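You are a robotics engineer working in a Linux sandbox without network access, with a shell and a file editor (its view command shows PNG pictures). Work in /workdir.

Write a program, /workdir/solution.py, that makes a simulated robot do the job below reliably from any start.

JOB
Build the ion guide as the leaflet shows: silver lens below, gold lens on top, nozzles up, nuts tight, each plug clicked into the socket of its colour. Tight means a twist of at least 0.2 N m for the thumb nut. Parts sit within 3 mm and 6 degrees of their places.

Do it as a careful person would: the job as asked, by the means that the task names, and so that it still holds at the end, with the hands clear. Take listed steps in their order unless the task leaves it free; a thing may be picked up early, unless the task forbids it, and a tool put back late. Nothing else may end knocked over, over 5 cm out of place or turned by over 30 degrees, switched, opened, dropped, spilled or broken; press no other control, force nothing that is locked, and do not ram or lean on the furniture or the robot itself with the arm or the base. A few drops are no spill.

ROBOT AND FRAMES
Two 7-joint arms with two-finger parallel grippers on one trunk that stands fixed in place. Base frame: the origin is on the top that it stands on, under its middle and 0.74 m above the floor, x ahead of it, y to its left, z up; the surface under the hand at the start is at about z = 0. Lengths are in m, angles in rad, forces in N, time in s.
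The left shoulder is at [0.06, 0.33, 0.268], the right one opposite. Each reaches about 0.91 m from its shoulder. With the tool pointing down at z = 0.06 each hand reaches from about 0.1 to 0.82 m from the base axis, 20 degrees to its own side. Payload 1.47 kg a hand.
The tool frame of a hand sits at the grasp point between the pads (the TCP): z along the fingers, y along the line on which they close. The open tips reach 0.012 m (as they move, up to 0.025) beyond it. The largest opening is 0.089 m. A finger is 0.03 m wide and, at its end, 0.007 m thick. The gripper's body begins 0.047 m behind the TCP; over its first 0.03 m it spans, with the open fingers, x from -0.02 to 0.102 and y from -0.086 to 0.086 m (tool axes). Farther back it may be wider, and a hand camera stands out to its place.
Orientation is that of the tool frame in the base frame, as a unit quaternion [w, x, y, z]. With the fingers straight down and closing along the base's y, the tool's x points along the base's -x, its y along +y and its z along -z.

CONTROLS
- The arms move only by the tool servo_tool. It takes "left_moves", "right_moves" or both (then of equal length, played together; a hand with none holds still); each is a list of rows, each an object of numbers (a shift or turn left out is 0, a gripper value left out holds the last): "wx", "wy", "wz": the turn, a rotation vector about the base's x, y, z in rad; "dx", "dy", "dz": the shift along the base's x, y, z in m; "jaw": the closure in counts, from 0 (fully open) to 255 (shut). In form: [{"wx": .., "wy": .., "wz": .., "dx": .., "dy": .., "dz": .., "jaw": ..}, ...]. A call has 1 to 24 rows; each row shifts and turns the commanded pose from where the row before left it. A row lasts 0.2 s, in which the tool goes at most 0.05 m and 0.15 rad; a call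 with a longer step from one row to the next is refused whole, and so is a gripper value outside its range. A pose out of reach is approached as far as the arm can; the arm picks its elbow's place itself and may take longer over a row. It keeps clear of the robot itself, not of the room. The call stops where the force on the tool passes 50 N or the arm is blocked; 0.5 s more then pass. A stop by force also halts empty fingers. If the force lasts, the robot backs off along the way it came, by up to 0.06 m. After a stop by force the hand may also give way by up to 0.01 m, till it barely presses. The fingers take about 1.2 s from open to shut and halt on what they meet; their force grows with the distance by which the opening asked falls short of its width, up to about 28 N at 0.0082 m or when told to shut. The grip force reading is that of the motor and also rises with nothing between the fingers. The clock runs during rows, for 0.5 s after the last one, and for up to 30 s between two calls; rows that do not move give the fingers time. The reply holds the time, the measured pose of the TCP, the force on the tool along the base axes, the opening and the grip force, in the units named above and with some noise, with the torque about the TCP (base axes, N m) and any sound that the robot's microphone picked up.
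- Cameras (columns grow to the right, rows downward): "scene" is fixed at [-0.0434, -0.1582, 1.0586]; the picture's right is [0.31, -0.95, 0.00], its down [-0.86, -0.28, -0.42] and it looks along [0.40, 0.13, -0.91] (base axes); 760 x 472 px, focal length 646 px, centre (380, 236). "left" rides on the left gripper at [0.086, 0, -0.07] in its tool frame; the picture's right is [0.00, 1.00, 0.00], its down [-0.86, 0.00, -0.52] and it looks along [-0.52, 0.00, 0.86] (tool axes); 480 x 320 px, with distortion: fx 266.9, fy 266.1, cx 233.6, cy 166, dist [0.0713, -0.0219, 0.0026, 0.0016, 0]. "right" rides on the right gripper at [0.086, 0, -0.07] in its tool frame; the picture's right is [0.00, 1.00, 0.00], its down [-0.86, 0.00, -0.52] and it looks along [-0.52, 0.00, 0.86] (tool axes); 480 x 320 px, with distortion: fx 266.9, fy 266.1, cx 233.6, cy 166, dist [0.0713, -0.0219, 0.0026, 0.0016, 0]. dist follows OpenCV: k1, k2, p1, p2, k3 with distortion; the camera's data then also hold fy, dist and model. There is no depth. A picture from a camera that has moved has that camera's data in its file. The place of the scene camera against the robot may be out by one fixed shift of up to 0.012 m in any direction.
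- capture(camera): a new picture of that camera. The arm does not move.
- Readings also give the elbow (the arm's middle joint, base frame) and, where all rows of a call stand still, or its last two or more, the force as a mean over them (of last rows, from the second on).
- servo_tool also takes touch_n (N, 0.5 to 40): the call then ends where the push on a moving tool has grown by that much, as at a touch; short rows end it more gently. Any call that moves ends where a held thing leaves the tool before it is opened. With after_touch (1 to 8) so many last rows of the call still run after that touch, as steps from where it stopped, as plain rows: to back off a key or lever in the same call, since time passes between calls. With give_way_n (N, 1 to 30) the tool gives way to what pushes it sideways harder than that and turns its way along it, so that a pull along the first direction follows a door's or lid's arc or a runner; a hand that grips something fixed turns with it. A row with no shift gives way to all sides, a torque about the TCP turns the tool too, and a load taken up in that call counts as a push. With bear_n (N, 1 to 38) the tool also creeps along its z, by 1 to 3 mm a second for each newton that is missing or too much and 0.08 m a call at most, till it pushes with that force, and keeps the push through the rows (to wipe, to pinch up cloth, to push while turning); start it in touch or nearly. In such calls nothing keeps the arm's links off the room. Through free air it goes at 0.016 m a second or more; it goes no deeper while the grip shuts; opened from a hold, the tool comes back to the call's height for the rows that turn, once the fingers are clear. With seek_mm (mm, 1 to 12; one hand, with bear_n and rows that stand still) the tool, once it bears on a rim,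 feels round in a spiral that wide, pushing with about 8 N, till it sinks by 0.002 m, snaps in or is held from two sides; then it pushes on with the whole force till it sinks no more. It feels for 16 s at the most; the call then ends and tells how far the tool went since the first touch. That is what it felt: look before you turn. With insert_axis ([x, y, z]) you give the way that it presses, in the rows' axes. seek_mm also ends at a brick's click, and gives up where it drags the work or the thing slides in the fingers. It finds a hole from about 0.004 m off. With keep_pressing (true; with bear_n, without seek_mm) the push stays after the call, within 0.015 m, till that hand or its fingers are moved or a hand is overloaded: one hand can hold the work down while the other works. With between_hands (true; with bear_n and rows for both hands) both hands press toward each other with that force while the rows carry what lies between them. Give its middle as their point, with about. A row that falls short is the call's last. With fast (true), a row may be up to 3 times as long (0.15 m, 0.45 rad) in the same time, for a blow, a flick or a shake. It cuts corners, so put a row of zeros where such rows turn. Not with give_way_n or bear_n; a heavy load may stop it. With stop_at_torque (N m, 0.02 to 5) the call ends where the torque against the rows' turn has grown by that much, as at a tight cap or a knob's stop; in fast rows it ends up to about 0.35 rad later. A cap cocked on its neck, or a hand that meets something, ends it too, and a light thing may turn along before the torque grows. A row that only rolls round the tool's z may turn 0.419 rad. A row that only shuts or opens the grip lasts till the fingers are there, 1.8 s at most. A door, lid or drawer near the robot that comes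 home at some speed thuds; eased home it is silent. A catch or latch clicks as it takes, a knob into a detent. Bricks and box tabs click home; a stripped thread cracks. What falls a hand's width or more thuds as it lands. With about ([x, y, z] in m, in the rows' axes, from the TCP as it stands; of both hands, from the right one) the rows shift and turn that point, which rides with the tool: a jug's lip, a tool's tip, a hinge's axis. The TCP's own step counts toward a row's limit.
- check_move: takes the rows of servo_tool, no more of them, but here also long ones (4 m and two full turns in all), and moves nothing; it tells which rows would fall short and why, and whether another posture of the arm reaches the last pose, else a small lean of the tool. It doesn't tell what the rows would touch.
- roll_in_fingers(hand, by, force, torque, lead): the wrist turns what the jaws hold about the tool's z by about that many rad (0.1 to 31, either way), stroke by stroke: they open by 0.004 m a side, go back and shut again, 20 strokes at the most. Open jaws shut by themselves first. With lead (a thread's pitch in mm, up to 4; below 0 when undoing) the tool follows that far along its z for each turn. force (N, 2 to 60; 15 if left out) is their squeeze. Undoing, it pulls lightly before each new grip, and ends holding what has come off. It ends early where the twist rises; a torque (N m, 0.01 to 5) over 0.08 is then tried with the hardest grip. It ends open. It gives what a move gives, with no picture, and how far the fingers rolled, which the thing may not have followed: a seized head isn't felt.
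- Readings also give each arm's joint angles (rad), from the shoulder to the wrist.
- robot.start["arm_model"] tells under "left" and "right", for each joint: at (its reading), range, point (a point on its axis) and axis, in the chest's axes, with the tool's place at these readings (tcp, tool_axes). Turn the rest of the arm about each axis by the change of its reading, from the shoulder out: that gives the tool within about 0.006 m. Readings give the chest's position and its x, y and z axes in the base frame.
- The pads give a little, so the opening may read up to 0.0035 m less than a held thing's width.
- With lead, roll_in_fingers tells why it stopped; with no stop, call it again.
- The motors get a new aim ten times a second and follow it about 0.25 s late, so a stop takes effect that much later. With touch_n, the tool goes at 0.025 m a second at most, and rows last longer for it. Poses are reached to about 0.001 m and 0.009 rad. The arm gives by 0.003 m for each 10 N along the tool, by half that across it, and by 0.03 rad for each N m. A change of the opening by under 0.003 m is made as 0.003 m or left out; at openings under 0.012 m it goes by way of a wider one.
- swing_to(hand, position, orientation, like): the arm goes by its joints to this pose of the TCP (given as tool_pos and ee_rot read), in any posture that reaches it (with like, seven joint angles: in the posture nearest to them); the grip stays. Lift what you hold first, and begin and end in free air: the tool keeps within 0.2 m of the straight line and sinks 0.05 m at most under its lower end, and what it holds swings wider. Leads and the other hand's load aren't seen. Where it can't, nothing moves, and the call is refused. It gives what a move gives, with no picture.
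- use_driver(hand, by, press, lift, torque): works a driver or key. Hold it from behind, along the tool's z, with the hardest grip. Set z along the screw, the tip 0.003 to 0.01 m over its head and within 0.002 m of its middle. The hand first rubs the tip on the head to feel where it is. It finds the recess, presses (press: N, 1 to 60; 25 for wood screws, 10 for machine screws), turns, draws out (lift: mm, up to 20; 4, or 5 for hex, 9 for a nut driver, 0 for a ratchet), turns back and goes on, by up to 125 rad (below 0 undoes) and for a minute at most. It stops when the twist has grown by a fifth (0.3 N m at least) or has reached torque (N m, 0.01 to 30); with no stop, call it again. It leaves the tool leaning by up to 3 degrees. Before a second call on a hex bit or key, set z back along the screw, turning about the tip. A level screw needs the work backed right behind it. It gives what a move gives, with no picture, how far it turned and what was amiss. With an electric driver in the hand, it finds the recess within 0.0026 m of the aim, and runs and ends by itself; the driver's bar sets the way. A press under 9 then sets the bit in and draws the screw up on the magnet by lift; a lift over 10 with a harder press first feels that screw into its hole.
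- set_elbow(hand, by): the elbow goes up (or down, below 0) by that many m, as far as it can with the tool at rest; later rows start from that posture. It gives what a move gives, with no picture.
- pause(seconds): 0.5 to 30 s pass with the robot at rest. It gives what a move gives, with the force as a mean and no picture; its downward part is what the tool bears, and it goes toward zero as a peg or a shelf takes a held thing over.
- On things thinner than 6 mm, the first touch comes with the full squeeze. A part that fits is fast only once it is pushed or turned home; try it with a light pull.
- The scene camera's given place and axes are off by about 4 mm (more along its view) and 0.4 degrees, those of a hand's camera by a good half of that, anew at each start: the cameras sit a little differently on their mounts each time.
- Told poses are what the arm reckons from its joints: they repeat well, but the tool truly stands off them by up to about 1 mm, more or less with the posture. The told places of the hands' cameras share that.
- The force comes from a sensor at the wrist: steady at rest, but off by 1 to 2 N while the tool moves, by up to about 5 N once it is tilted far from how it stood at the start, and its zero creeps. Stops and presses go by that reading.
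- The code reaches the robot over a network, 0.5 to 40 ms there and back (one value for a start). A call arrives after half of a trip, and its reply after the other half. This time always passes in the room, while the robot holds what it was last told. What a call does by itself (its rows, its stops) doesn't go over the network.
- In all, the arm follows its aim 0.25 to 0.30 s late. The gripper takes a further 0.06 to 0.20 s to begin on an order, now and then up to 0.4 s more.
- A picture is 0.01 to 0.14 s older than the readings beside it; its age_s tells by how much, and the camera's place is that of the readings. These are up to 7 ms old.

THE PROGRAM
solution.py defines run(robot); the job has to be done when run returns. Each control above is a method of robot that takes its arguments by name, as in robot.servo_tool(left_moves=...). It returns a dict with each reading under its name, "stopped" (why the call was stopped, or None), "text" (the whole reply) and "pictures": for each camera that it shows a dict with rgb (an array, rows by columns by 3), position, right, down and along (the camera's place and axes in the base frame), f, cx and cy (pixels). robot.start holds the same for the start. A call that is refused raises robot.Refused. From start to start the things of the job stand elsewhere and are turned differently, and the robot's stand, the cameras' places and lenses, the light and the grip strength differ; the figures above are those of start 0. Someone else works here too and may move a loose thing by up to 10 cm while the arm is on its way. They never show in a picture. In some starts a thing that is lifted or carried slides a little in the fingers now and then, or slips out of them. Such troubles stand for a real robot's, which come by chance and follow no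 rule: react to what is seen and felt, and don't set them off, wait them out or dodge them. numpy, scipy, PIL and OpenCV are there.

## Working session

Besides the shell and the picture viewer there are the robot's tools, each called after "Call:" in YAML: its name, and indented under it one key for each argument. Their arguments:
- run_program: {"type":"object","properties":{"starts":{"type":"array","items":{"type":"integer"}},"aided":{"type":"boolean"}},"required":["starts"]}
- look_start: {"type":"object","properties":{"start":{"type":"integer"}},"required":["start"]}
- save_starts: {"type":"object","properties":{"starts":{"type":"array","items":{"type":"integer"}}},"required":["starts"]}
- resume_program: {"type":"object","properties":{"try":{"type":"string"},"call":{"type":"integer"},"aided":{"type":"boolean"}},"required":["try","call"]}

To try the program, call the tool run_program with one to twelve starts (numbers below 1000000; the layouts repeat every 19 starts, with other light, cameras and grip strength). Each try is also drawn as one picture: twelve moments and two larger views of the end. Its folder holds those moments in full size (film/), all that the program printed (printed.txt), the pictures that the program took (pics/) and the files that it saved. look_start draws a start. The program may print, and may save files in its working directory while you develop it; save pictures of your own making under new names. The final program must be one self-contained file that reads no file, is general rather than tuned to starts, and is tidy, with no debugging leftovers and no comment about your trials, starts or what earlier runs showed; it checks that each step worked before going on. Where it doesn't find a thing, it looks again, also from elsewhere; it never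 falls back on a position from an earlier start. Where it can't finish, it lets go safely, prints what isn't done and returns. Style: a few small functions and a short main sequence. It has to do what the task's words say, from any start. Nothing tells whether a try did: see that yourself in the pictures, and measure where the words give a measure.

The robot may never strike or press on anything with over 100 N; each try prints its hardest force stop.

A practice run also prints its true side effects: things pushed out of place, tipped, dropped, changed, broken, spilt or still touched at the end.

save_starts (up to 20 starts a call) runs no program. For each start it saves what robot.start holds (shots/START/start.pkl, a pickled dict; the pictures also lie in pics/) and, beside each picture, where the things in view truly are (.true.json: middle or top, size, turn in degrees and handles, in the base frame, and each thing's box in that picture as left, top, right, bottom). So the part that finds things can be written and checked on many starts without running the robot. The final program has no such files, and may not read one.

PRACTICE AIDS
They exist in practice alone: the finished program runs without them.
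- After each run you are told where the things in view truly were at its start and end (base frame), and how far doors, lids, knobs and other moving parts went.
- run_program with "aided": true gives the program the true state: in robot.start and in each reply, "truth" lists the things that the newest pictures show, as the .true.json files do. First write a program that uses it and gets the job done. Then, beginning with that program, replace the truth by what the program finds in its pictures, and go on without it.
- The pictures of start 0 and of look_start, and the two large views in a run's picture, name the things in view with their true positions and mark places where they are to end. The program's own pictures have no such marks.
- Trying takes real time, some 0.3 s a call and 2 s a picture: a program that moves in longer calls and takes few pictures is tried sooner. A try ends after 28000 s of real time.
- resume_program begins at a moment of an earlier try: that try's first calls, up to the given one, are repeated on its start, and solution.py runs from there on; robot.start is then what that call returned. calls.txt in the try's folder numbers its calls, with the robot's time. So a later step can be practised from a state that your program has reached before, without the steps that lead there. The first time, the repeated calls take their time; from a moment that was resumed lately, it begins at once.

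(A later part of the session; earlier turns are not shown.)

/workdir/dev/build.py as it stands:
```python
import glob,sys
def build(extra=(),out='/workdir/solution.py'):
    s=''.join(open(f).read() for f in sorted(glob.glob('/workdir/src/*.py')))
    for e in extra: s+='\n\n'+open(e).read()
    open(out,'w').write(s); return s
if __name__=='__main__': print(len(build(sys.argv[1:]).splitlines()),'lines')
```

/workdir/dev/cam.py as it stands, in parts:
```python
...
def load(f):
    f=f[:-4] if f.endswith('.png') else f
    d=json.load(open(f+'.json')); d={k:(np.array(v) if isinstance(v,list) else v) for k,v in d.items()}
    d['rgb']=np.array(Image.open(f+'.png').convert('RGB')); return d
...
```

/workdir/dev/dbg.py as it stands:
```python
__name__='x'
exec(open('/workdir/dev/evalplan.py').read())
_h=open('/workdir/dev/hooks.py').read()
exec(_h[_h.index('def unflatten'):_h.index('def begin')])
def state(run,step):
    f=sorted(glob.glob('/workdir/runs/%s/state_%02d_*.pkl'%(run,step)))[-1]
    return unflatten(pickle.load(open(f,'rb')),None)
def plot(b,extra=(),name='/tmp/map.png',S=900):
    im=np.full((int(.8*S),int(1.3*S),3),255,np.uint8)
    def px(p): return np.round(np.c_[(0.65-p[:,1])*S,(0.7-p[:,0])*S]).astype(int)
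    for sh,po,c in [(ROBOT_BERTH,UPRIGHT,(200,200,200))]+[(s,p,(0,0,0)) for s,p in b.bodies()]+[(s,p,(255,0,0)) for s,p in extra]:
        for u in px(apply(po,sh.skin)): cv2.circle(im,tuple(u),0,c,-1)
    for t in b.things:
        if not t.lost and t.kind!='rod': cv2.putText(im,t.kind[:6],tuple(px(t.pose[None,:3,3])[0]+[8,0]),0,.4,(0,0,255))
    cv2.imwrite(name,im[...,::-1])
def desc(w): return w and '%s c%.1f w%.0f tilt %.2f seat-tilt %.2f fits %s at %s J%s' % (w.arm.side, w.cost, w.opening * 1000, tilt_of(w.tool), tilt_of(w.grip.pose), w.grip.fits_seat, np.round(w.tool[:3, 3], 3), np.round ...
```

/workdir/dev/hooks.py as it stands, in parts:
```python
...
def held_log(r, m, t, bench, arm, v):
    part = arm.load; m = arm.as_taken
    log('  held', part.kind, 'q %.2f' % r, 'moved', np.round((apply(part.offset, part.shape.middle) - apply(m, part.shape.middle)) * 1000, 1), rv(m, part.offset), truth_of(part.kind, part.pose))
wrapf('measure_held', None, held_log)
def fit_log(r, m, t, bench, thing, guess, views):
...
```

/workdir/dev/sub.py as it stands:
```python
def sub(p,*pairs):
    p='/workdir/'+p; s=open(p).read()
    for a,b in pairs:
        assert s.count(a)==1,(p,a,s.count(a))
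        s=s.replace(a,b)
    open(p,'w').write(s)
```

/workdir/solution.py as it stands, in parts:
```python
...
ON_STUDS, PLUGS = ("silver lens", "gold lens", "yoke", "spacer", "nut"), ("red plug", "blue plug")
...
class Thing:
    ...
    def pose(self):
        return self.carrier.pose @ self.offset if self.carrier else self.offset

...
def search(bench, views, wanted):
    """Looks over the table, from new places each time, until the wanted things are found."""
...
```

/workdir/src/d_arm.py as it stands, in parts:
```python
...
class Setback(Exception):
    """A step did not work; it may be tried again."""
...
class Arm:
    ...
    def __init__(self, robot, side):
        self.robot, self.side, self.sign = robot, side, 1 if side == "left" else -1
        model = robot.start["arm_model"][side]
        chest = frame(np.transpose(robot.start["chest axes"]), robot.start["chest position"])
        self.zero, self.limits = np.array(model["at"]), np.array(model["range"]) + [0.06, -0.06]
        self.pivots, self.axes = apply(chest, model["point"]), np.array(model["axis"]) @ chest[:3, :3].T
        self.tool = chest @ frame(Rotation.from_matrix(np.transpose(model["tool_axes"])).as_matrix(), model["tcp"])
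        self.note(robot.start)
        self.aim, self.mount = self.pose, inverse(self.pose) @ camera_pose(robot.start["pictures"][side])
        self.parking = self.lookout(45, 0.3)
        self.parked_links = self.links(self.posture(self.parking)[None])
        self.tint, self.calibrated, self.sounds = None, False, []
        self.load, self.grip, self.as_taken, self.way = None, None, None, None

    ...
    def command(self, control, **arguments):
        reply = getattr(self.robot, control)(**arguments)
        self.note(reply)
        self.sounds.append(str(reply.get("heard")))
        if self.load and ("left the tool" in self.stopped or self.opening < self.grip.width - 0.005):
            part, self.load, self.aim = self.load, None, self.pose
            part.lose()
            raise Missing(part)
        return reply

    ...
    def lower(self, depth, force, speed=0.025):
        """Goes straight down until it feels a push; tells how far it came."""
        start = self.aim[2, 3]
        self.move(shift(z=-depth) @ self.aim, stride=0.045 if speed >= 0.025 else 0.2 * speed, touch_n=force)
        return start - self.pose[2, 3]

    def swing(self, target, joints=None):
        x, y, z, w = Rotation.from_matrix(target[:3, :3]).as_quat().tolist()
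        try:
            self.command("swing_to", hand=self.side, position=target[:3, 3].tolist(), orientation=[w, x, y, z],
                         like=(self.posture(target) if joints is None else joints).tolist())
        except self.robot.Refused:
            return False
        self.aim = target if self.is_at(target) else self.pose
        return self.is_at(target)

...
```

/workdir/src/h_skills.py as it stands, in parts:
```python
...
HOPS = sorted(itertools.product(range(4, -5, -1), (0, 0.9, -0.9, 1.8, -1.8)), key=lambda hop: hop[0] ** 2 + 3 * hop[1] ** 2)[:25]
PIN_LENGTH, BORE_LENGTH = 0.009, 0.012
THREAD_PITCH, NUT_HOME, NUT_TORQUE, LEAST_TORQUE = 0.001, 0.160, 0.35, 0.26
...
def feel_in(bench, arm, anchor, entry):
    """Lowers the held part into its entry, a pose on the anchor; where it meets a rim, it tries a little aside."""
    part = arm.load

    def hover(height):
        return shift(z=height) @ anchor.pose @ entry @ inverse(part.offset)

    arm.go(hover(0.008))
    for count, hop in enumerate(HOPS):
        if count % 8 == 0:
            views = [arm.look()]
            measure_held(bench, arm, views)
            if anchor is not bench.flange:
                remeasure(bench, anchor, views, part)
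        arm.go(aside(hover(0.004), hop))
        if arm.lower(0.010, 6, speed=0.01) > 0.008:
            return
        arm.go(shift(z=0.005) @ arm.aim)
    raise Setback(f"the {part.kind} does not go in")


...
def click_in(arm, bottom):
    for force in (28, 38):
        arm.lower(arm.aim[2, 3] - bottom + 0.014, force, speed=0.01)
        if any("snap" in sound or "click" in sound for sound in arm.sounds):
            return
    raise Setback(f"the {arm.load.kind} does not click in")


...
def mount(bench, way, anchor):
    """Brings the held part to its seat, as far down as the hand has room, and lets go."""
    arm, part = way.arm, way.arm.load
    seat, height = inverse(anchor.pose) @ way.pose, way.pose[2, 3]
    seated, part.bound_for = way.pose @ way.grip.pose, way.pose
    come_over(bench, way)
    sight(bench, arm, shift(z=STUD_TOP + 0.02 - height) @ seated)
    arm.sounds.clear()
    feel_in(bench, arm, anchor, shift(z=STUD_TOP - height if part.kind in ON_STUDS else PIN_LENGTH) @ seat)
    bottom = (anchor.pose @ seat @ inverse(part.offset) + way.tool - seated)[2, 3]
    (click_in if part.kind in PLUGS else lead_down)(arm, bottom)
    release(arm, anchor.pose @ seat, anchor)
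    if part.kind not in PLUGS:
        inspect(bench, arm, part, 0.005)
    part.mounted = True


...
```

```bash
cd /workdir; python dev/brief.py runs/027_start84 150 400 | cut -c1-220; cat dev/brief.py; cat dev/evalentry.py
```

```text
== runs/027_start84
150 210 . servo r [0 0 0] 192 -> [180.8 -120 26.1] F [0.1 0.0 0.0] Tz 0.0 w 0.0224 
151 212 . servo r [0 0 275.6] -> [180.7 -120 301.7] F [0.0 0.1 -0.2] Tz -0.01 w 0.0224 
151 212 PICK blue plug left c1.3 w28 tilt 0.80 at [0.188 -0.12 0.029] J[1.3 0.3 -0.3 1.6 0.7 1.8 -2.3] 
152 219 . swing r -> [271.4 -542.1 330.9] F [0.1 0.0 -0.1] Tz 0.0 w 0.0224 
153 222 . swing l -> [188.2 -120.8 302.6] F [-1.1 0.2 1.1] Tz 0.02 w 0.0889 
154 224 . servo l [0 0 0] 175 -> [188.9 -120.1 302.3] F [-1.1 0.2 0.9] Tz 0.02 w 0.0275 
156 226 . servo l [0 0 -222.6] -> [188.5 -119.6 79.4] F [-1.1 0.3 1.1] Tz 0.04 w 0.0275 
158 227 measure blue plug q 0.86 moved [0.8 2. 0.] [0 0 0.] 
159 228 . servo l [0.8 2. -25.] -> [189.2 -118.5 54.5] F [-1.3 0.3 0.9] Tz 0.04 w 0.0275 
160 230 . servo l [0 0 -25.] t7} -> [189.4 -117.8 29.2] F [-1.4 0.3 0.8] Tz 0.04 w 0.0275 
161 231 . servo l [0 0 0] 255 -> [189.3 -117.9 29.2] F [-1.3 0.1 1.1] Tz 0.02 w 0.0136 
162 233 . servo l [0 0 272.6] -> [189.1 -117.9 302.1] F [-1.3 0.3 0.6] Tz 0.02 w 0.0136 
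162 233 SET_DOWN blue plug left c1.0 w22 tilt 0.80 at [0.188 -0.12 0.029] J[1.3 0.3 -0.3 1.6 0.7 1.8 -2.3] 
163 238 . swing l -> [187.8 -120.4 301.8] F [-1.3 0.4 0.6] Tz 0.05 w 0.0136 
165 240 . servo l [0 0 -222.6] -> [188.6 -120.7 79.3] F [-1.4 0.4 0.7] Tz 0.05 w 0.0136 
166 243 . servo l [0 0 -52.] t6} -> [188.5 -119.7 29.4] F [-1.9 1.9 4.8] Tz 0.03 w 0.0136 
167 244 . servo l [0 0 0] 193 -> [188.6 -119.7 29.3] F [-1.4 0.3 0.8] Tz 0.03 w 0.0216 
168 246 . servo l [0 0 274.6] -> [188.6 -119.9 302.3] F [-1.2 0.2 0.8] Tz 0.03 w 0.0216 
168 246 PICK blue plug left c1.3 w28 tilt 0.80 at [0.188 -0.12 0.029] J[1.3 0.3 -0.3 1.6 0.7 1.8 -2.3] 
169 252 . swing l -> [188.5 -119.9 301.8] F [-1.2 0.3 1.0] Tz 0.04 w 0.0216 
170 253 . servo l [0 0 0] 175 -> [188.5 -119.9 301.7] F [-1.3 0.3 0.9] Tz 0.04 w 0.0275 
172 255 . servo l [0 0 -222.6] -> [188.4 -120.1 78.9] F [-1.3 0.3 0.7] Tz 0.04 w 0.0275 
174 256 measure blue plug q 0.79 moved [0.1 0 0.] [0 0 -0.008] 
175 257 . servo l [0.1 -0.2 -25.] -> [189.3 -120.5 54.7] F [-1.2 0.3 0.9] Tz 0.04 w 0.0275 
176 259 . servo l [0 0 -25.] t7} -> [188.8 -120.4 29.3] F [-1.4 0.3 0.8] Tz 0.04 w 0.0275 
177 260 . servo l [0 0 0] 255 -> [188.7 -120.4 29.3] F [-1.5 0.3 0.8] Tz 0.04 w 0.0136 
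178 262 . servo l [0 0 272.6] -> [189. -119.8 302.3] F [-1.4 0.3 0.5] Tz 0.03 w 0.0136 
178 262 SET_DOWN blue plug left c1.0 w22 tilt 0.80 at [0.188 -0.12 0.029] J[1.3 0.3 -0.3 1.6 0.7 1.8 -2.3] 
179 266 . swing l -> [189. -120.1 302.] F [-1.2 0.3 0.8] Tz 0.03 w 0.0136 
181 268 . servo l [0 0 -222.6] -> [189.1 -120.4 79.8] F [-1.1 0.2 1.1] Tz 0.03 w 0.0136 
182 271 . servo l [0 0 -52.] t6} -> [188.7 -119.8 28.9] F [-1.1 1.1 4.1] Tz 0.03 w 0.0136 
183 272 . servo l [0 0 0] 193 -> [189. -120.1 28.4] F [-1.0 -0.8 2.7] Tz 0.04 w 0.0211 
184 274 . servo l [0 0 274.6] -> [188.1 -119.6 301.7] F [-1.5 0.3 0.7] Tz 0.03 w 0.0216 
184 274 PICK blue plug left c2.9 w28 tilt 0.80 at [0.188 -0.12 0.029] J[1.3 0.3 -0.3 1.6 0.7 1.8 -2.3] 
185 277 . swing l -> [188.4 -119.5 301.6] F [-1.4 0.2 0.8] Tz 0.03 w 0.0216 
186 278 . servo l [0 0 0] 175 -> [188.4 -119.5 301.6] F [-1.4 0.2 0.9] Tz 0.03 w 0.0275 
188 280 . servo l [0 0 -222.6] -> [188.3 -119.6 78.8] F [-1.6 0.1 0.9] Tz 0.02 w 0.0275 
190 281 measure blue plug q 0.78 moved [-0.6 0.3 0.] [0 0 -0.001] 
191 282 . servo l [-0.6 0.3 -25.] -> [188.7 -119.8 54.7] F [-1.6 0.2 0.6] Tz 0.04 w 0.0275 
192 284 . servo l [0 0 -25.] t7} -> [187.4 -120.1 29.3] F [-1.3 0.1 0.8] Tz 0.02 w 0.0275 
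193 285 . servo l [0 0 0] 255 -> [188.4 -119.6 29.3] F [-1.3 0.0 1.1] Tz 0.02 w 0.0136 
194 287 . servo l [0 0 272.6] -> [187.5 -118.9 302.4] F [-1.4 0.0 0.5] Tz 0.0 w 0.0136 
194 287 MOUNT blue plug left c1.6 w22 tilt -0.77 at [0.332 0.007 0.049] J[1.3 -0.1 0 2.1 -0.8 1.4 -1.1] 
195 290 . swing l -> [332.4 7.1 301.6] F [1.0 -0.8 -0.5] Tz 0.13 w 0.0136 
197 291 . servo l [20.4 -34.4 -74.5] -> [352.6 -27.5 227.5] F [0.8 -0.6 -0.3] Tz 0.09 w 0.0136 
200 293 . servo l [-40.8 68.8 0] -> [311.8 41.5 226.7] F [0.8 -0.6 -0.9] Tz 0.11 w 0.0136 
202 294 held blue plug q 0.77 moved [-0.4 0 0.1] [0 0.001 0] 
202 294 measure flange q 0.73 moved [1.8 1.3 -1.] [0.001 -0.002 -0.011] err [1.6 1.7 -1.] tilt 0 yaw -14.0 
203 295 . servo l [20.4 -34.4 0.] -> [332.6 7.3 227.4] F [1.1 -0.8 -0.8] Tz 0.13 w 0.0136 
204 296 . servo l [0.7 1.2 -162.8] -> [333. 7.8 64.6] F [1.0 -0.5 -0.6] Tz 0.11 w 0.0136 
206 297 held blue plug q 0.76 moved [0 0 0.] [0 0.001 0.] 
207 298 . servo l [-1.2 -0.7 -4.] -> [331.7 7.4 60.7] F [1.0 -0.8 -0.5] Tz 0.14 w 0.0136 
208 300 . servo l [0 0 -10.] t6} -> [332.2 7.5 51.] F [2.8 -2.4 0.0] Tz 0.09 w 0.0136 
209 302 . servo l [0 0 -17.] t28} -> [332.5 7.2 48.2] F [2.8 -2.9 0.3] Tz 0.14 w 0.0136 STOP touch {'heard': 'snap' 'stopped in row 8 (left hand)': "the force on the tool changed by as much as was asked; the co
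210 304 . servo l [0 0 0] 193 -> [331.1 7.6 48.3] F [1.2 -0.7 -0.3] Tz 0.13 w 0.0216 
211 305 . servo l [0 0 253.8] -> [331.3 8. 302.4] F [1.0 -0.7 -0.3] Tz 0.11 w 0.0216 
211 305 STEP 2 install yoke 
211 305 PICK yoke right c4.2 w64 tilt -0.00 at [0.095 0.143 0.024] J[1.4 0 0.1 1.9 0 1.3 1.4] 
212 310 . swing l -> [271.7 542.6 330.1] F [-0.3 -0.2 0.0] Tz 0.01 w 0.0216 
213 310 REFUSED swing_to it found no way there; nothing moved 
214 311 . swing r -> [271.9 -541.9 330.4] F [-0.2 0.0 -0.1] Tz 0.0 w 0.0224 
215 311 REFUSED swing_to it found no way there; nothing moved 
215 311 RECOVER Blocked('the right arm found no way') 
215 311 PICK yoke right c4.2 w64 tilt 0.00 at [0.095 0.143 0.024] J[1.6 0 -0.1 1.9 0 1.3 -1.7] 
216 311 REFUSED swing_to it found no way there; nothing moved 
217 313 . swing r -> [271.9 -541.9 330.4] F [-0.2 0.0 -0.2] Tz 0.0 w 0.0224 
218 313 REFUSED swing_to it found no way there; nothing moved 
218 313 RECOVER Blocked('the right arm found no way') 
218 313 PICK yoke right c6.4 w64 tilt -0.30 at [0.094 -0.062 0.027] J[2.5 -1.2 -0.6 2.5 -0.6 1.6 -2.4] 
219 323 . swing r -> [92. -76.6 285.3] F [-0.1 -0.2 -0.1] Tz 0.0 w 0.0224 
220 324 . servo r [0 0 0] 71 -> [92.1 -76.6 285.3] F [-0.1 -0.1 0.0] Tz -0.01 w 0.0636 
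222 326 . servo r [0 0 -210.3] -> [92.2 -76.6 75.1] F [-0.1 -0.5 -0.3] Tz -0.02 w 0.0636 
224 327 measure yoke q 0.94 moved [0.4 -0.2 0.1] [0 0 -0.001] err [-0.5 -0.1 0.] tilt 0 yaw 82.0 
225 328 . servo r [1.4 7.1 -23.8] -> [93.9 -68.9 50.7] F [0.0 -0.8 -0.3] Tz -0.01 w 0.0636 
226 330 . servo r [1. 7.3 -23.9] t7} -> [95.1 -62. 27.1] F [0.0 -0.7 -0.3] Tz -0.01 w 0.0636 
227 332 . servo r [0 0 0] 255 -> [95. -62. 27.3] F [-0.3 -0.4 -0.2] Tz 0.01 w 0.0499 
228 333 . servo r [-2.5 -14.4 257.9] -> [92.5 -76.4 109.] F [0.1 -0.2 -0.1] Tz 0.0 w 0.0176 STOP the held thing left the tool {'stopped in row 5 (right hand)': 'the held thing left the tool; the commanded pose 
228 333 RECOVER Missing('the yoke is not where it should be') 
229 335 . servo r [0 0 0] 71 -> [92.4 -76.5 108.8] F [-0.1 -0.2 -0.3] Tz 0.0 w 0.0645 
230 336 . servo r [-0.1 -0.1 176.] -> [92.6 -76.7 285.2] F [-0.2 -0.3 0.2] Tz -0.02 w 0.0645 
231 341 . swing r -> [271.3 -541.8 330.5] F [-0.1 0.0 0.0] Tz 0.01 w 0.0645 
232 342 . swing l -> [59.4 570.2 330.5] F [-0.3 0.0 0.3] Tz 0.0 w 0.0216 
235 345 . swing l -> [359.7 564. 329.7] F [-0.4 -0.1 0.1] Tz -0.01 w 0.0216 
238 349 . swing l -> [488.4 293.5 330.6] F [0.5 -0.5 -0.2] Tz 0.05 w 0.0216 
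241 351 . swing l -> [429.8 41.1 329.8] F [1.0 -0.5 -0.5] Tz 0.04 w 0.0216 
244 354 . swing l -> [289.7 169.4 330.3] F [0.0 -0.3 0.2] Tz 0.0 w 0.0216 
247 357 . swing l -> [142.2 125.9 330.4] F [0.0 -0.1 0.1] Tz 0.0 w 0.0216 
250 360 . swing l -> [215.2 108.4 330.4] F [0.0 -0.1 0.0] Tz 0.01 w 0.0216 
253 363 . swing l -> [313.7 422.4 330.2] F [-0.2 -0.1 0.1] Tz 0.01 w 0.0216 
256 366 . swing l -> [271.6 542.6 330.1] F [-0.1 -0.1 0.0] Tz 0.0 w 0.0216 
257 368 . swing r -> [58.9 -569.8 330.] F [-0.2 0.0 0.3] Tz 0.0 w 0.0645 
260 371 . swing r -> [359.4 -563.2 330.6] F [-0.2 0.6 0.1] Tz 0.0 w 0.0645 
263 374 . swing r -> [487.2 -293.4 329.2] F [0.6 0.9 -1.2] Tz -0.06 w 0.0645 
266 377 . swing r -> [429.3 -40.9 330.] F [0.8 0.6 -1.9] Tz -0.04 w 0.0645 
269 380 . swing r -> [289.2 -168.7 329.8] F [-0.1 0.1 -0.5] Tz 0.0 w 0.0645 
272 383 . swing r -> [142. -126.1 330.] F [-0.1 0.0 -0.1] Tz 0.0 w 0.0645 
275 386 . swing r -> [214.6 -109. 330.] F [0.0 0.5 -0.5] Tz -0.01 w 0.0645 
278 389 . swing r -> [313.2 -422.8 330.] F [-0.1 0.1 0.0] Tz -0.01 w 0.0645 
280 390 LOCATE yoke 2.6s [0.095 -0.056 0.005] axis [0 0 1.] err [-0.2 -0.8 -0.1] tilt 0 yaw 77.0 
280 390 SHOVE yoke [-0.017 -0.078] 
280 390 PICK yoke left c6.3 w14 tilt -0.60 at [0.113 0.019 0.031] J[1. -0.2 0 2.1 0.4 1.7 0.7] 
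281 413 . swing r -> [271.6 -542.5 330.1] F [-0.2 0.0 -0.1] Tz -0.02 w 0.0645 
282 416 . swing l -> [140.4 12.7 284.9] F [-1.2 0.2 0.7] Tz 0.01 w 0.0216 
283 417 . servo l [0 0 0] 215 -> [140.8 12.7 285.] F [-1.1 0.5 0.5] Tz 0.03 w 0.0136 
285 419 . servo l [0 0 -212.8] -> [141. 13.1 72.1] F [-1.2 0.4 0.8] Tz 0.01 w 0.0136 
287 420 measure yoke q 0.81 moved [0 0.6 0.3] [0 0 -0.002] err [-0.2 -0.2 0.2] tilt 0 yaw 77.0 
288 421 . servo l [-13.6 3.6 -20.4] -> [127.4 16.6 51.8] F [-1.4 0.4 0.7] Tz 0.02 w 0.0136 
289 423 . servo l [-13.8 3.1 -20.6] t7} -> [113.1 20.2 31.1] F [-1.3 0.4 0.8] Tz 0.03 w 0.0136 
290 426 . servo l [-17.2 -78.1 0.] t10} -> [96.2 -58.8 30.9] F [-1.2 0.9 0.9] Tz 0.02 w 0.0132 
291 427 . servo l [17.2 78.1 0.] -> [113.4 20.5 31.2] F [-1.6 0.6 0.7] Tz 0.03 w 0.0136 
291 427 RECOVER Missing('the yoke is not where it should be') 
292 430 . servo l [27.4 -6.6 253.8] -> [140.5 13.3 285.4] F [-1.3 0.5 0.8] Tz 0.02 w 0.0136 
293 433 . swing l -> [59.5 569.3 329.8] F [-0.3 0.0 0.0] Tz 0.0 w 0.0136 
296 437 . swing l -> [358.7 564.2 330.2] F [0.3 -0.2 -0.2] Tz 0.03 w 0.0136 
299 440 . swing l -> [487.5 292.5 329.7] F [0.6 -0.2 0.0] Tz -0.01 w 0.0136 
302 443 . swing l -> [430.9 41. 330.2] F [0.5 -0.1 0.0] Tz -0.02 w 0.0136 
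305 445 . swing l -> [289.9 170.1 329.8] F [-0.2 -0.1 0.1] Tz 0.02 w 0.0136 
308 448 . swing l -> [142.7 126.7 330.2] F [-0.2 0.1 0.1] Tz 0.01 w 0.0136 
311 452 . swing l -> [215.2 109.2 330.] F [-0.1 -0.2 -0.2] Tz 0.02 w 0.0136 
314 455 . swing l -> [313.3 422.7 330.1] F [-0.3 -0.2 0.0] Tz 0.02 w 0.0136 
317 458 . swing l -> [272.2 542.6 329.8] F [-0.4 0.0 0.1] Tz 0.01 w 0.0136 
318 459 . swing r -> [59.3 -569.9 329.8] F [-0.1 0.1 -0.1] Tz -0.01 w 0.0645 
321 463 . swing r -> [358. -564.4 329.6] F [0.6 0.3 -1.3] Tz -0.02 w 0.0645 
324 465 . swing r -> [487.6 -292. 330.5] F [0.6 -0.7 -1.4] Tz 0.05 w 0.0645 
327 469 . swing r -> [430 -41.8 329.6] F [0.1 -1.5 -0.5] Tz 0.02 w 0.0645 
330 471 . swing r -> [289.2 -169.8 329.8] F [-0.1 -0.2 -0.2] Tz -0.01 w 0.0645 
333 475 . swing r -> [141.9 -125.6 330.1] F [-0.1 -0.1 -0.1] Tz -0.01 w 0.0645 
336 478 . swing r -> [214.6 -108.5 329.6] F [0.1 -0.4 -0.9] Tz 0.01 w 0.0645 
339 481 . swing r -> [313.3 -422.8 329.8] F [-0.1 -0.1 -0.3] Tz -0.01 w 0.0645 
341 482 LOCATE yoke 2.5s [0.079 -0.129 0.005] axis [0 0 1.] err [-0.7 -0.7 0.1] tilt 0 yaw 78.0 
341 482 PICK yoke right c3.3 w64 tilt -0.30 at [0.079 -0.13 0.027] J[1.4 -0.7 0 2.4 0 1.7 0.1] 
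342 493 . swing r -> [79. -130.8 284.8] F [-0.3 0.4 0.5] Tz 0.02 w 0.0645 
343 494 . servo r [0 0 0] 71 -> [79.5 -130.8 284.9] F [-0.2 0.6 0.4] Tz 0.02 w 0.0645 
345 496 . servo r [0 0 -207.9] -> [79.3 -130.9 77.7] F [-0.4 0.5 0.6] Tz 0.03 w 0.0645 
347 497 measure yoke q 0.95 moved [0.5 -0.5 0.2] [0 0 -0.002] err [-0.2 -1.2 0.3] tilt 0 yaw 78.0 
348 498 . servo r [0.5 -0.5 -24.8] -> [79.4 -131.1 51.7] F [-0.3 0.3 0.4] Tz 0.02 w 0.0645 
349 500 . servo r [0 0 -25.] t7} -> [79.7 -131.3 27.2] F [-0.4 0.4 0.6] Tz 0.03 w 0.0645 
350 502 . servo r [0 0 0] 255 -> [79.7 -131.5 27.2] F [-0.4 0.3 0.6] Tz 0.02 w 0.0499 
351 503 . servo r [0 0 257.6] -> [79.5 -131.4 284.] F [-0.3 0.5 -1.6] Tz 0.02 w 0.0499 
351 503 SET_DOWN yoke right c5.4 w58 tilt -0.30 at [0.138 -0.1 0.027] J[0.9 -0.7 0.1 2.5 0.3 1.6 0.9] 
352 507 . swing r -> [139. -100 285.3] F [-0.9 -0.8 -0.6] Tz -0.03 w 0.0499 
354 509 . servo r [0 0 -208.] -> [138.5 -101. 77.] F [-1.2 -0.9 -0.8] Tz -0.03 w 0.0499 
355 512 . servo r [0 0 -52.] t6} -> [138.7 -100.1 27.4] F [-0.9 -0.7 -0.4] Tz -0.04 w 0.0499 STOP touch {'stopped in row 2 (right hand)': "the force on the tool changed by as much as was asked; the commanded po
356 513 . servo r [0 0 0] 88 -> [138.7 -100 27.4] F [-0.9 -0.7 1.5] Tz -0.03 w 0.0583 
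357 515 . servo r [0 0 257.6] -> [138.4 -100.4 283.9] F [-0.9 -0.6 1.2] Tz -0.04 w 0.0583 
357 515 PICK yoke left c4.4 w64 tilt -0.00 at [0.14 -0.1 0.024] J[1.5 -0.1 -0.1 2. 0 1.3 -1.7] 
358 518 . swing r -> [272.1 -542.6 330.5] F [-0.2 -0.3 0.2] Tz -0.01 w 0.0583 
359 521 . swing l -> [139.7 -100.1 285.1] F [-0.3 0.0 -0.1] Tz 0.02 w 0.0136 
360 523 . servo l [0 0 0] 71 -> [139.4 -100.2 285.] F [-0.2 0.1 -0.1] Tz 0.02 w 0.0645 
362 524 . servo l [0 0 -211.4] -> [140 -99.9 73.] F [-0.4 0.1 -0.2] Tz 0.02 w 0.0645 
364 526 measure yoke q 0.96 moved [2.6 0.6 0.2] [0 0 0.] err [0.6 0.6 0.2] tilt 0 yaw 0.0 
365 527 . servo l [2.6 0.6 -24.8] -> [143.3 -99.5 49.2] F [-0.2 0.3 0.1] Tz 0.02 w 0.0645 
366 528 . servo l [0 0 -25.] t7} -> [142.5 -99.4 23.7] F [-0.1 0.2 0.0] Tz 0.02 w 0.0645 
367 530 . servo l [0 0 0] 255 -> [142.5 -99.3 23.7] F [-0.4 0.8 0.4] Tz -0.02 w 0.0499 
368 532 . servo l [0 0 261.2] -> [142.4 -99.1 284.2] F [-0.1 0.2 -1.9] Tz 0.01 w 0.0499 
368 532 MOUNT yoke left c3.2 w58 tilt 0.00 at [0.34 0.073 0.105] J[0.7 -0.3 0 2.2 0 1.3 0.5] 
369 536 . swing l -> [339.3 72.9 285.1] F [-0.2 0.1 -1.9] Tz 0.01 w 0.0499 
371 537 . servo l [10.3 38.6 -63.3] -> [349.9 112. 222.4] F [-0.3 0.3 -1.9] Tz 0.02 w 0.0499 
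374 540 . servo l [-20.6 -77.3 -0.1] -> [329.6 34.2 221.5] F [-0.2 0.3 -1.7] Tz 0.01 w 0.0499 
376 541 held yoke q 0.92 moved [0 0 0] [0 0 0.001] err [0.5 0.3 0.] tilt 0 yaw 165.0 
376 541 measure flange q 0.87 moved [-0.9 -0.6 -0.4] [0 -0.003 0.002] err [0.5 1.2 -0.4] tilt 0 yaw -14.0 
377 542 . servo l [10.3 38.6 0.1] -> [340 73. 221.5] F [-0.3 0.2 -1.9] Tz 0.01 w 0.0499 
378 543 . servo l [-1.3 -0.5 -11.5] -> [338.1 71.6 210.1] F [-0.2 0.2 -1.7] Tz 0.02 w 0.0499 
380 544 held yoke q 0.92 moved [0 0 0.] [0 0 0.] err [0.1 0.9 -0.1] tilt 0 yaw 165.0 
381 545 . servo l [0 0 -4.] -> [338.4 71.6 205.7] F [-0.1 -0.1 -1.9] Tz 0.01 w 0.0499 
382 547 . servo l [0 0 -10.] t6} -> [338.3 71.7 195.9] F [-0.3 0.2 -1.7] Tz 0.02 w 0.0499 
383 551 . servo l [0 0 -93.] t10} -> [338.2 71.8 103.1] F [-0.1 0.1 -1.8] Tz 0.02 w 0.0499 
384 553 . servo l [0 0 0] 88 -> [338.2 71.8 103.1] F [-0.1 0.1 0.2] Tz 0.03 w 0.0583 
385 554 . servo l [0 0 181.9] -> [337.9 72. 284.4] F [-0.3 0.1 0.0] Tz 0.01 w 0.0583 
386 556 . servo l [58.4 -15.3 -5.] -> [397.6 57.1 280.3] F [0.0 0.2 0.0] Tz 0.02 w 0.0583 
388 556 measure flange q 0.89 moved [0.2 0.1 0.] [0.002 0.001 0.006] err [1.1 1.2 0.] tilt 0 yaw -14.0 
388 556 measure yoke q 0.86 moved [-0.1 0 1.4] [0 -0.001 0] err [0.9 1.3 1.5] tilt 0 yaw 166.0 
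388 556 STEP 3 install yoke 
388 556 PICK yoke right c3.9 w64 tilt -0.00 at [0.095 0.143 0.024] J[1.4 0 0.1 1.9 0 1.3 1.4] 
389 560 . swing l -> [271.7 542.3 330.3] F [0.0 0.1 0.1] Tz 0.02 w 0.0583 
390 560 REFUSED swing_to it found no way there; nothing moved 
391 560 . swing r -> [272.4 -542. 329.9] F [-0.1 -0.1 -0.2] Tz -0.01 w 0.0583 
392 560 REFUSED swing_to it found no way there; nothing moved 
392 560 RECOVER Blocked('the right arm found no way') 
392 560 PICK yoke right c3.9 w64 tilt 0.00 at [0.095 0.143 0.024] J[1.6 0 -0.1 1.9 0 1.3 -1.7] 
393 560 REFUSED swing_to it found no way there; nothing moved 
394 562 . swing r -> [272.4 -542. 329.9] F [0.0 0.0 -0.2] Tz 0.0 w 0.0583 
395 562 REFUSED swing_to it found no way there; nothing moved 
395 562 RECOVER Blocked('the right arm found no way') 
395 562 PICK yoke right c2.5 w64 tilt -0.60 at [0.096 0.143 0.028] J[1.3 0 0.1 1.8 0.2 1.3 1.3] 
396 562 REFUSED swing_to it found no way there; nothing moved 
397 565 . swing r -> [272.4 -542. 329.9] F [0.0 -0.1 -0.2] Tz -0.01 w 0.0583 
398 565 REFUSED swing_to it found no way there; nothing moved 
398 565 RECOVER Blocked('the right arm found no way') 
398 565 PICK yoke right c2.5 w64 tilt 0.60 at [0.096 0.143 0.028] J[1.5 0 -0.1 1.8 0.2 1.3 -1.9] 
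399 565 REFUSED swing_to it found no way there; nothing moved 
400 569 . swing r -> [272.4 -542. 329.9] F [0.0 -0.1 -0.1] Tz -0.01 w 0.0583 
import sys,re
# brief.py runs/X [from_call to_call] : compact log
for d in [a for a in sys.argv[1:] if not a.isdigit()]:
    R=[int(a) for a in sys.argv[1:] if a.isdigit()]; print('==',d)
    for l in open(d+'/log.txt'):
        m=re.match(r'(\d+) ',l)
        if R and (not m or not R[0]<=int(m[1])<=R[1]): continue
        if not R and (' . ' in l and 'touch' not in l and 'heard' not in l and 'STOP' not in l or 'discover' in l or 'STEP' in l or not m and not l.startswith(('Setback','Missing','  File'))and 'Error' not in l): continue
        l=re.sub(r'\s+',' ',l).replace('[ ','[').replace(' ]',']').replace("{'touch_n': ",'t').replace('-0. ','0 ').replace('0. ','0 ').replace('-0.]','0]').replace(', ',' ')
        print(l[:210])
exec(open('/workdir/dev/dbg.py').read())
import os,re
# for each entry: errors (along, across) of held part and anchor, and the offset of every try from the first aim
for d in sys.argv[2:]:
    R=Run(d.replace('runs/','')); L=open(d+'/log.txt').read().split('\n')
    for i,l in enumerate(L):
        if ' MOUNT ' not in l or sys.argv[1] not in l: continue
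        k=0; out=[]; tries=[]; tool=None
        for m in L[i+1:]:
            if ' STEP ' in m or 'RECOVER' in m: break
            e=re.search(r'err \[(.*?)\]',m)
            if ' held ' in m:
                k+=1; c=R.at(int(m.split()[0]),'held')[0]; tool=R.R['views'][c['views'][-1]]['tool']; y=tool[:3,1]; A=np.array([np.cross(y,[0,0,1]),y,[0,0,1]])
            if e and tool is not None and k<=2 and not tries: out.append(m.split()[2][0]+str(np.round(A@np.array(e[1].split(),float),1)))
            if "'touch_n': 6" in m:
                p=np.array(re.search(r'-> \[(.*?)\]',m)[1].split(),float); tries.append((p,'STOP' in m))
        if not tries: continue
        p0=tries[0][0]
        print(d[-2:],l.split()[0],'tilt',l.split('tilt')[1][:6],*out,'n',len(tries),'in at',np.round((A@(tries[-1][0]-p0))[:2],1) if not tries[-1][1] else 'NEVER')
```

```bash
cd /workdir; cp -r src old/src_027; cat > /tmp/e.py <<'E'
exec(open('/workdir/dev/sub.py').read())
sub('src/d_arm.py',
 ("self.tint, self.calibrated, self.sounds = None, False, []","self.tint, self.calibrated, self.clicked = None, False, False"),
 ("""        self.sounds.append(str(reply.get("heard")))\n""","""        self.clicked |= bool(re.search("snap|click", str(reply.get("heard"))))\n"""),
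 ("""    def swing(self, target, joints=None):""",'''    def seek(self, force):
        """Feels round for a hole from where it touches, and pushes in; tells how far it sank."""
        start = self.pose[2, 3]
        self.command("servo_tool", **{f"{self.side}_moves": [{}, {}]}, bear_n=force, seek_mm=3, insert_axis=[0, 0, -1])
        self.aim = self.pose
        return start - self.pose[2, 3]

    def swing(self, target, joints=None):'''))
sub('src/h_skills.py',
 ("""    part = arm.load

    def hover(height):""","""    part, is_socket = arm.load, arm.load.kind in PLUGS and anchor is bench.flange

    def hover(height):"""),
 ("""        if arm.lower(0.010, 6, speed=0.01) > 0.008:
            return
""","""        if arm.lower(0.010, 6, speed=0.01) > 0.008 or is_socket and count % 8 == 1 and arm.seek(PLUG_FORCES[0]) > 0.005:
            return
"""),
 ("""    for force in (28, 38):
        arm.lower(arm.aim[2, 3] - bottom + 0.014, force, speed=0.01)
        if any("snap" in sound or "click" in sound for sound in arm.sounds):
            return
    raise Setback(f"the {arm.load.kind} does not click in")""","""    for force in PLUG_FORCES:
        if not arm.clicked:
            arm.lower(arm.aim[2, 3] - bottom + 0.014, force, speed=0.01)
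    if not arm.clicked:
        raise Setback(f"the {arm.load.kind} does not click in")"""),
 ("    arm.sounds.clear()\n","    arm.clicked = False\n"),
 ("PIN_LENGTH, BORE_LENGTH = 0.009, 0.012","PIN_LENGTH, BORE_LENGTH, PLUG_FORCES = 0.009, 0.012, (28, 38)"))
E
python /tmp/e.py; python dev/build.py dev/hooks.py; python -c "
import ast;ast.parse(open('/workdir/solution.py').read())"; grep -n sounds src/* dev/hooks.py dev/dbg.py; python -m pyflakes solution.py 2>/dev/null | head
```

```text
1671 lines
```

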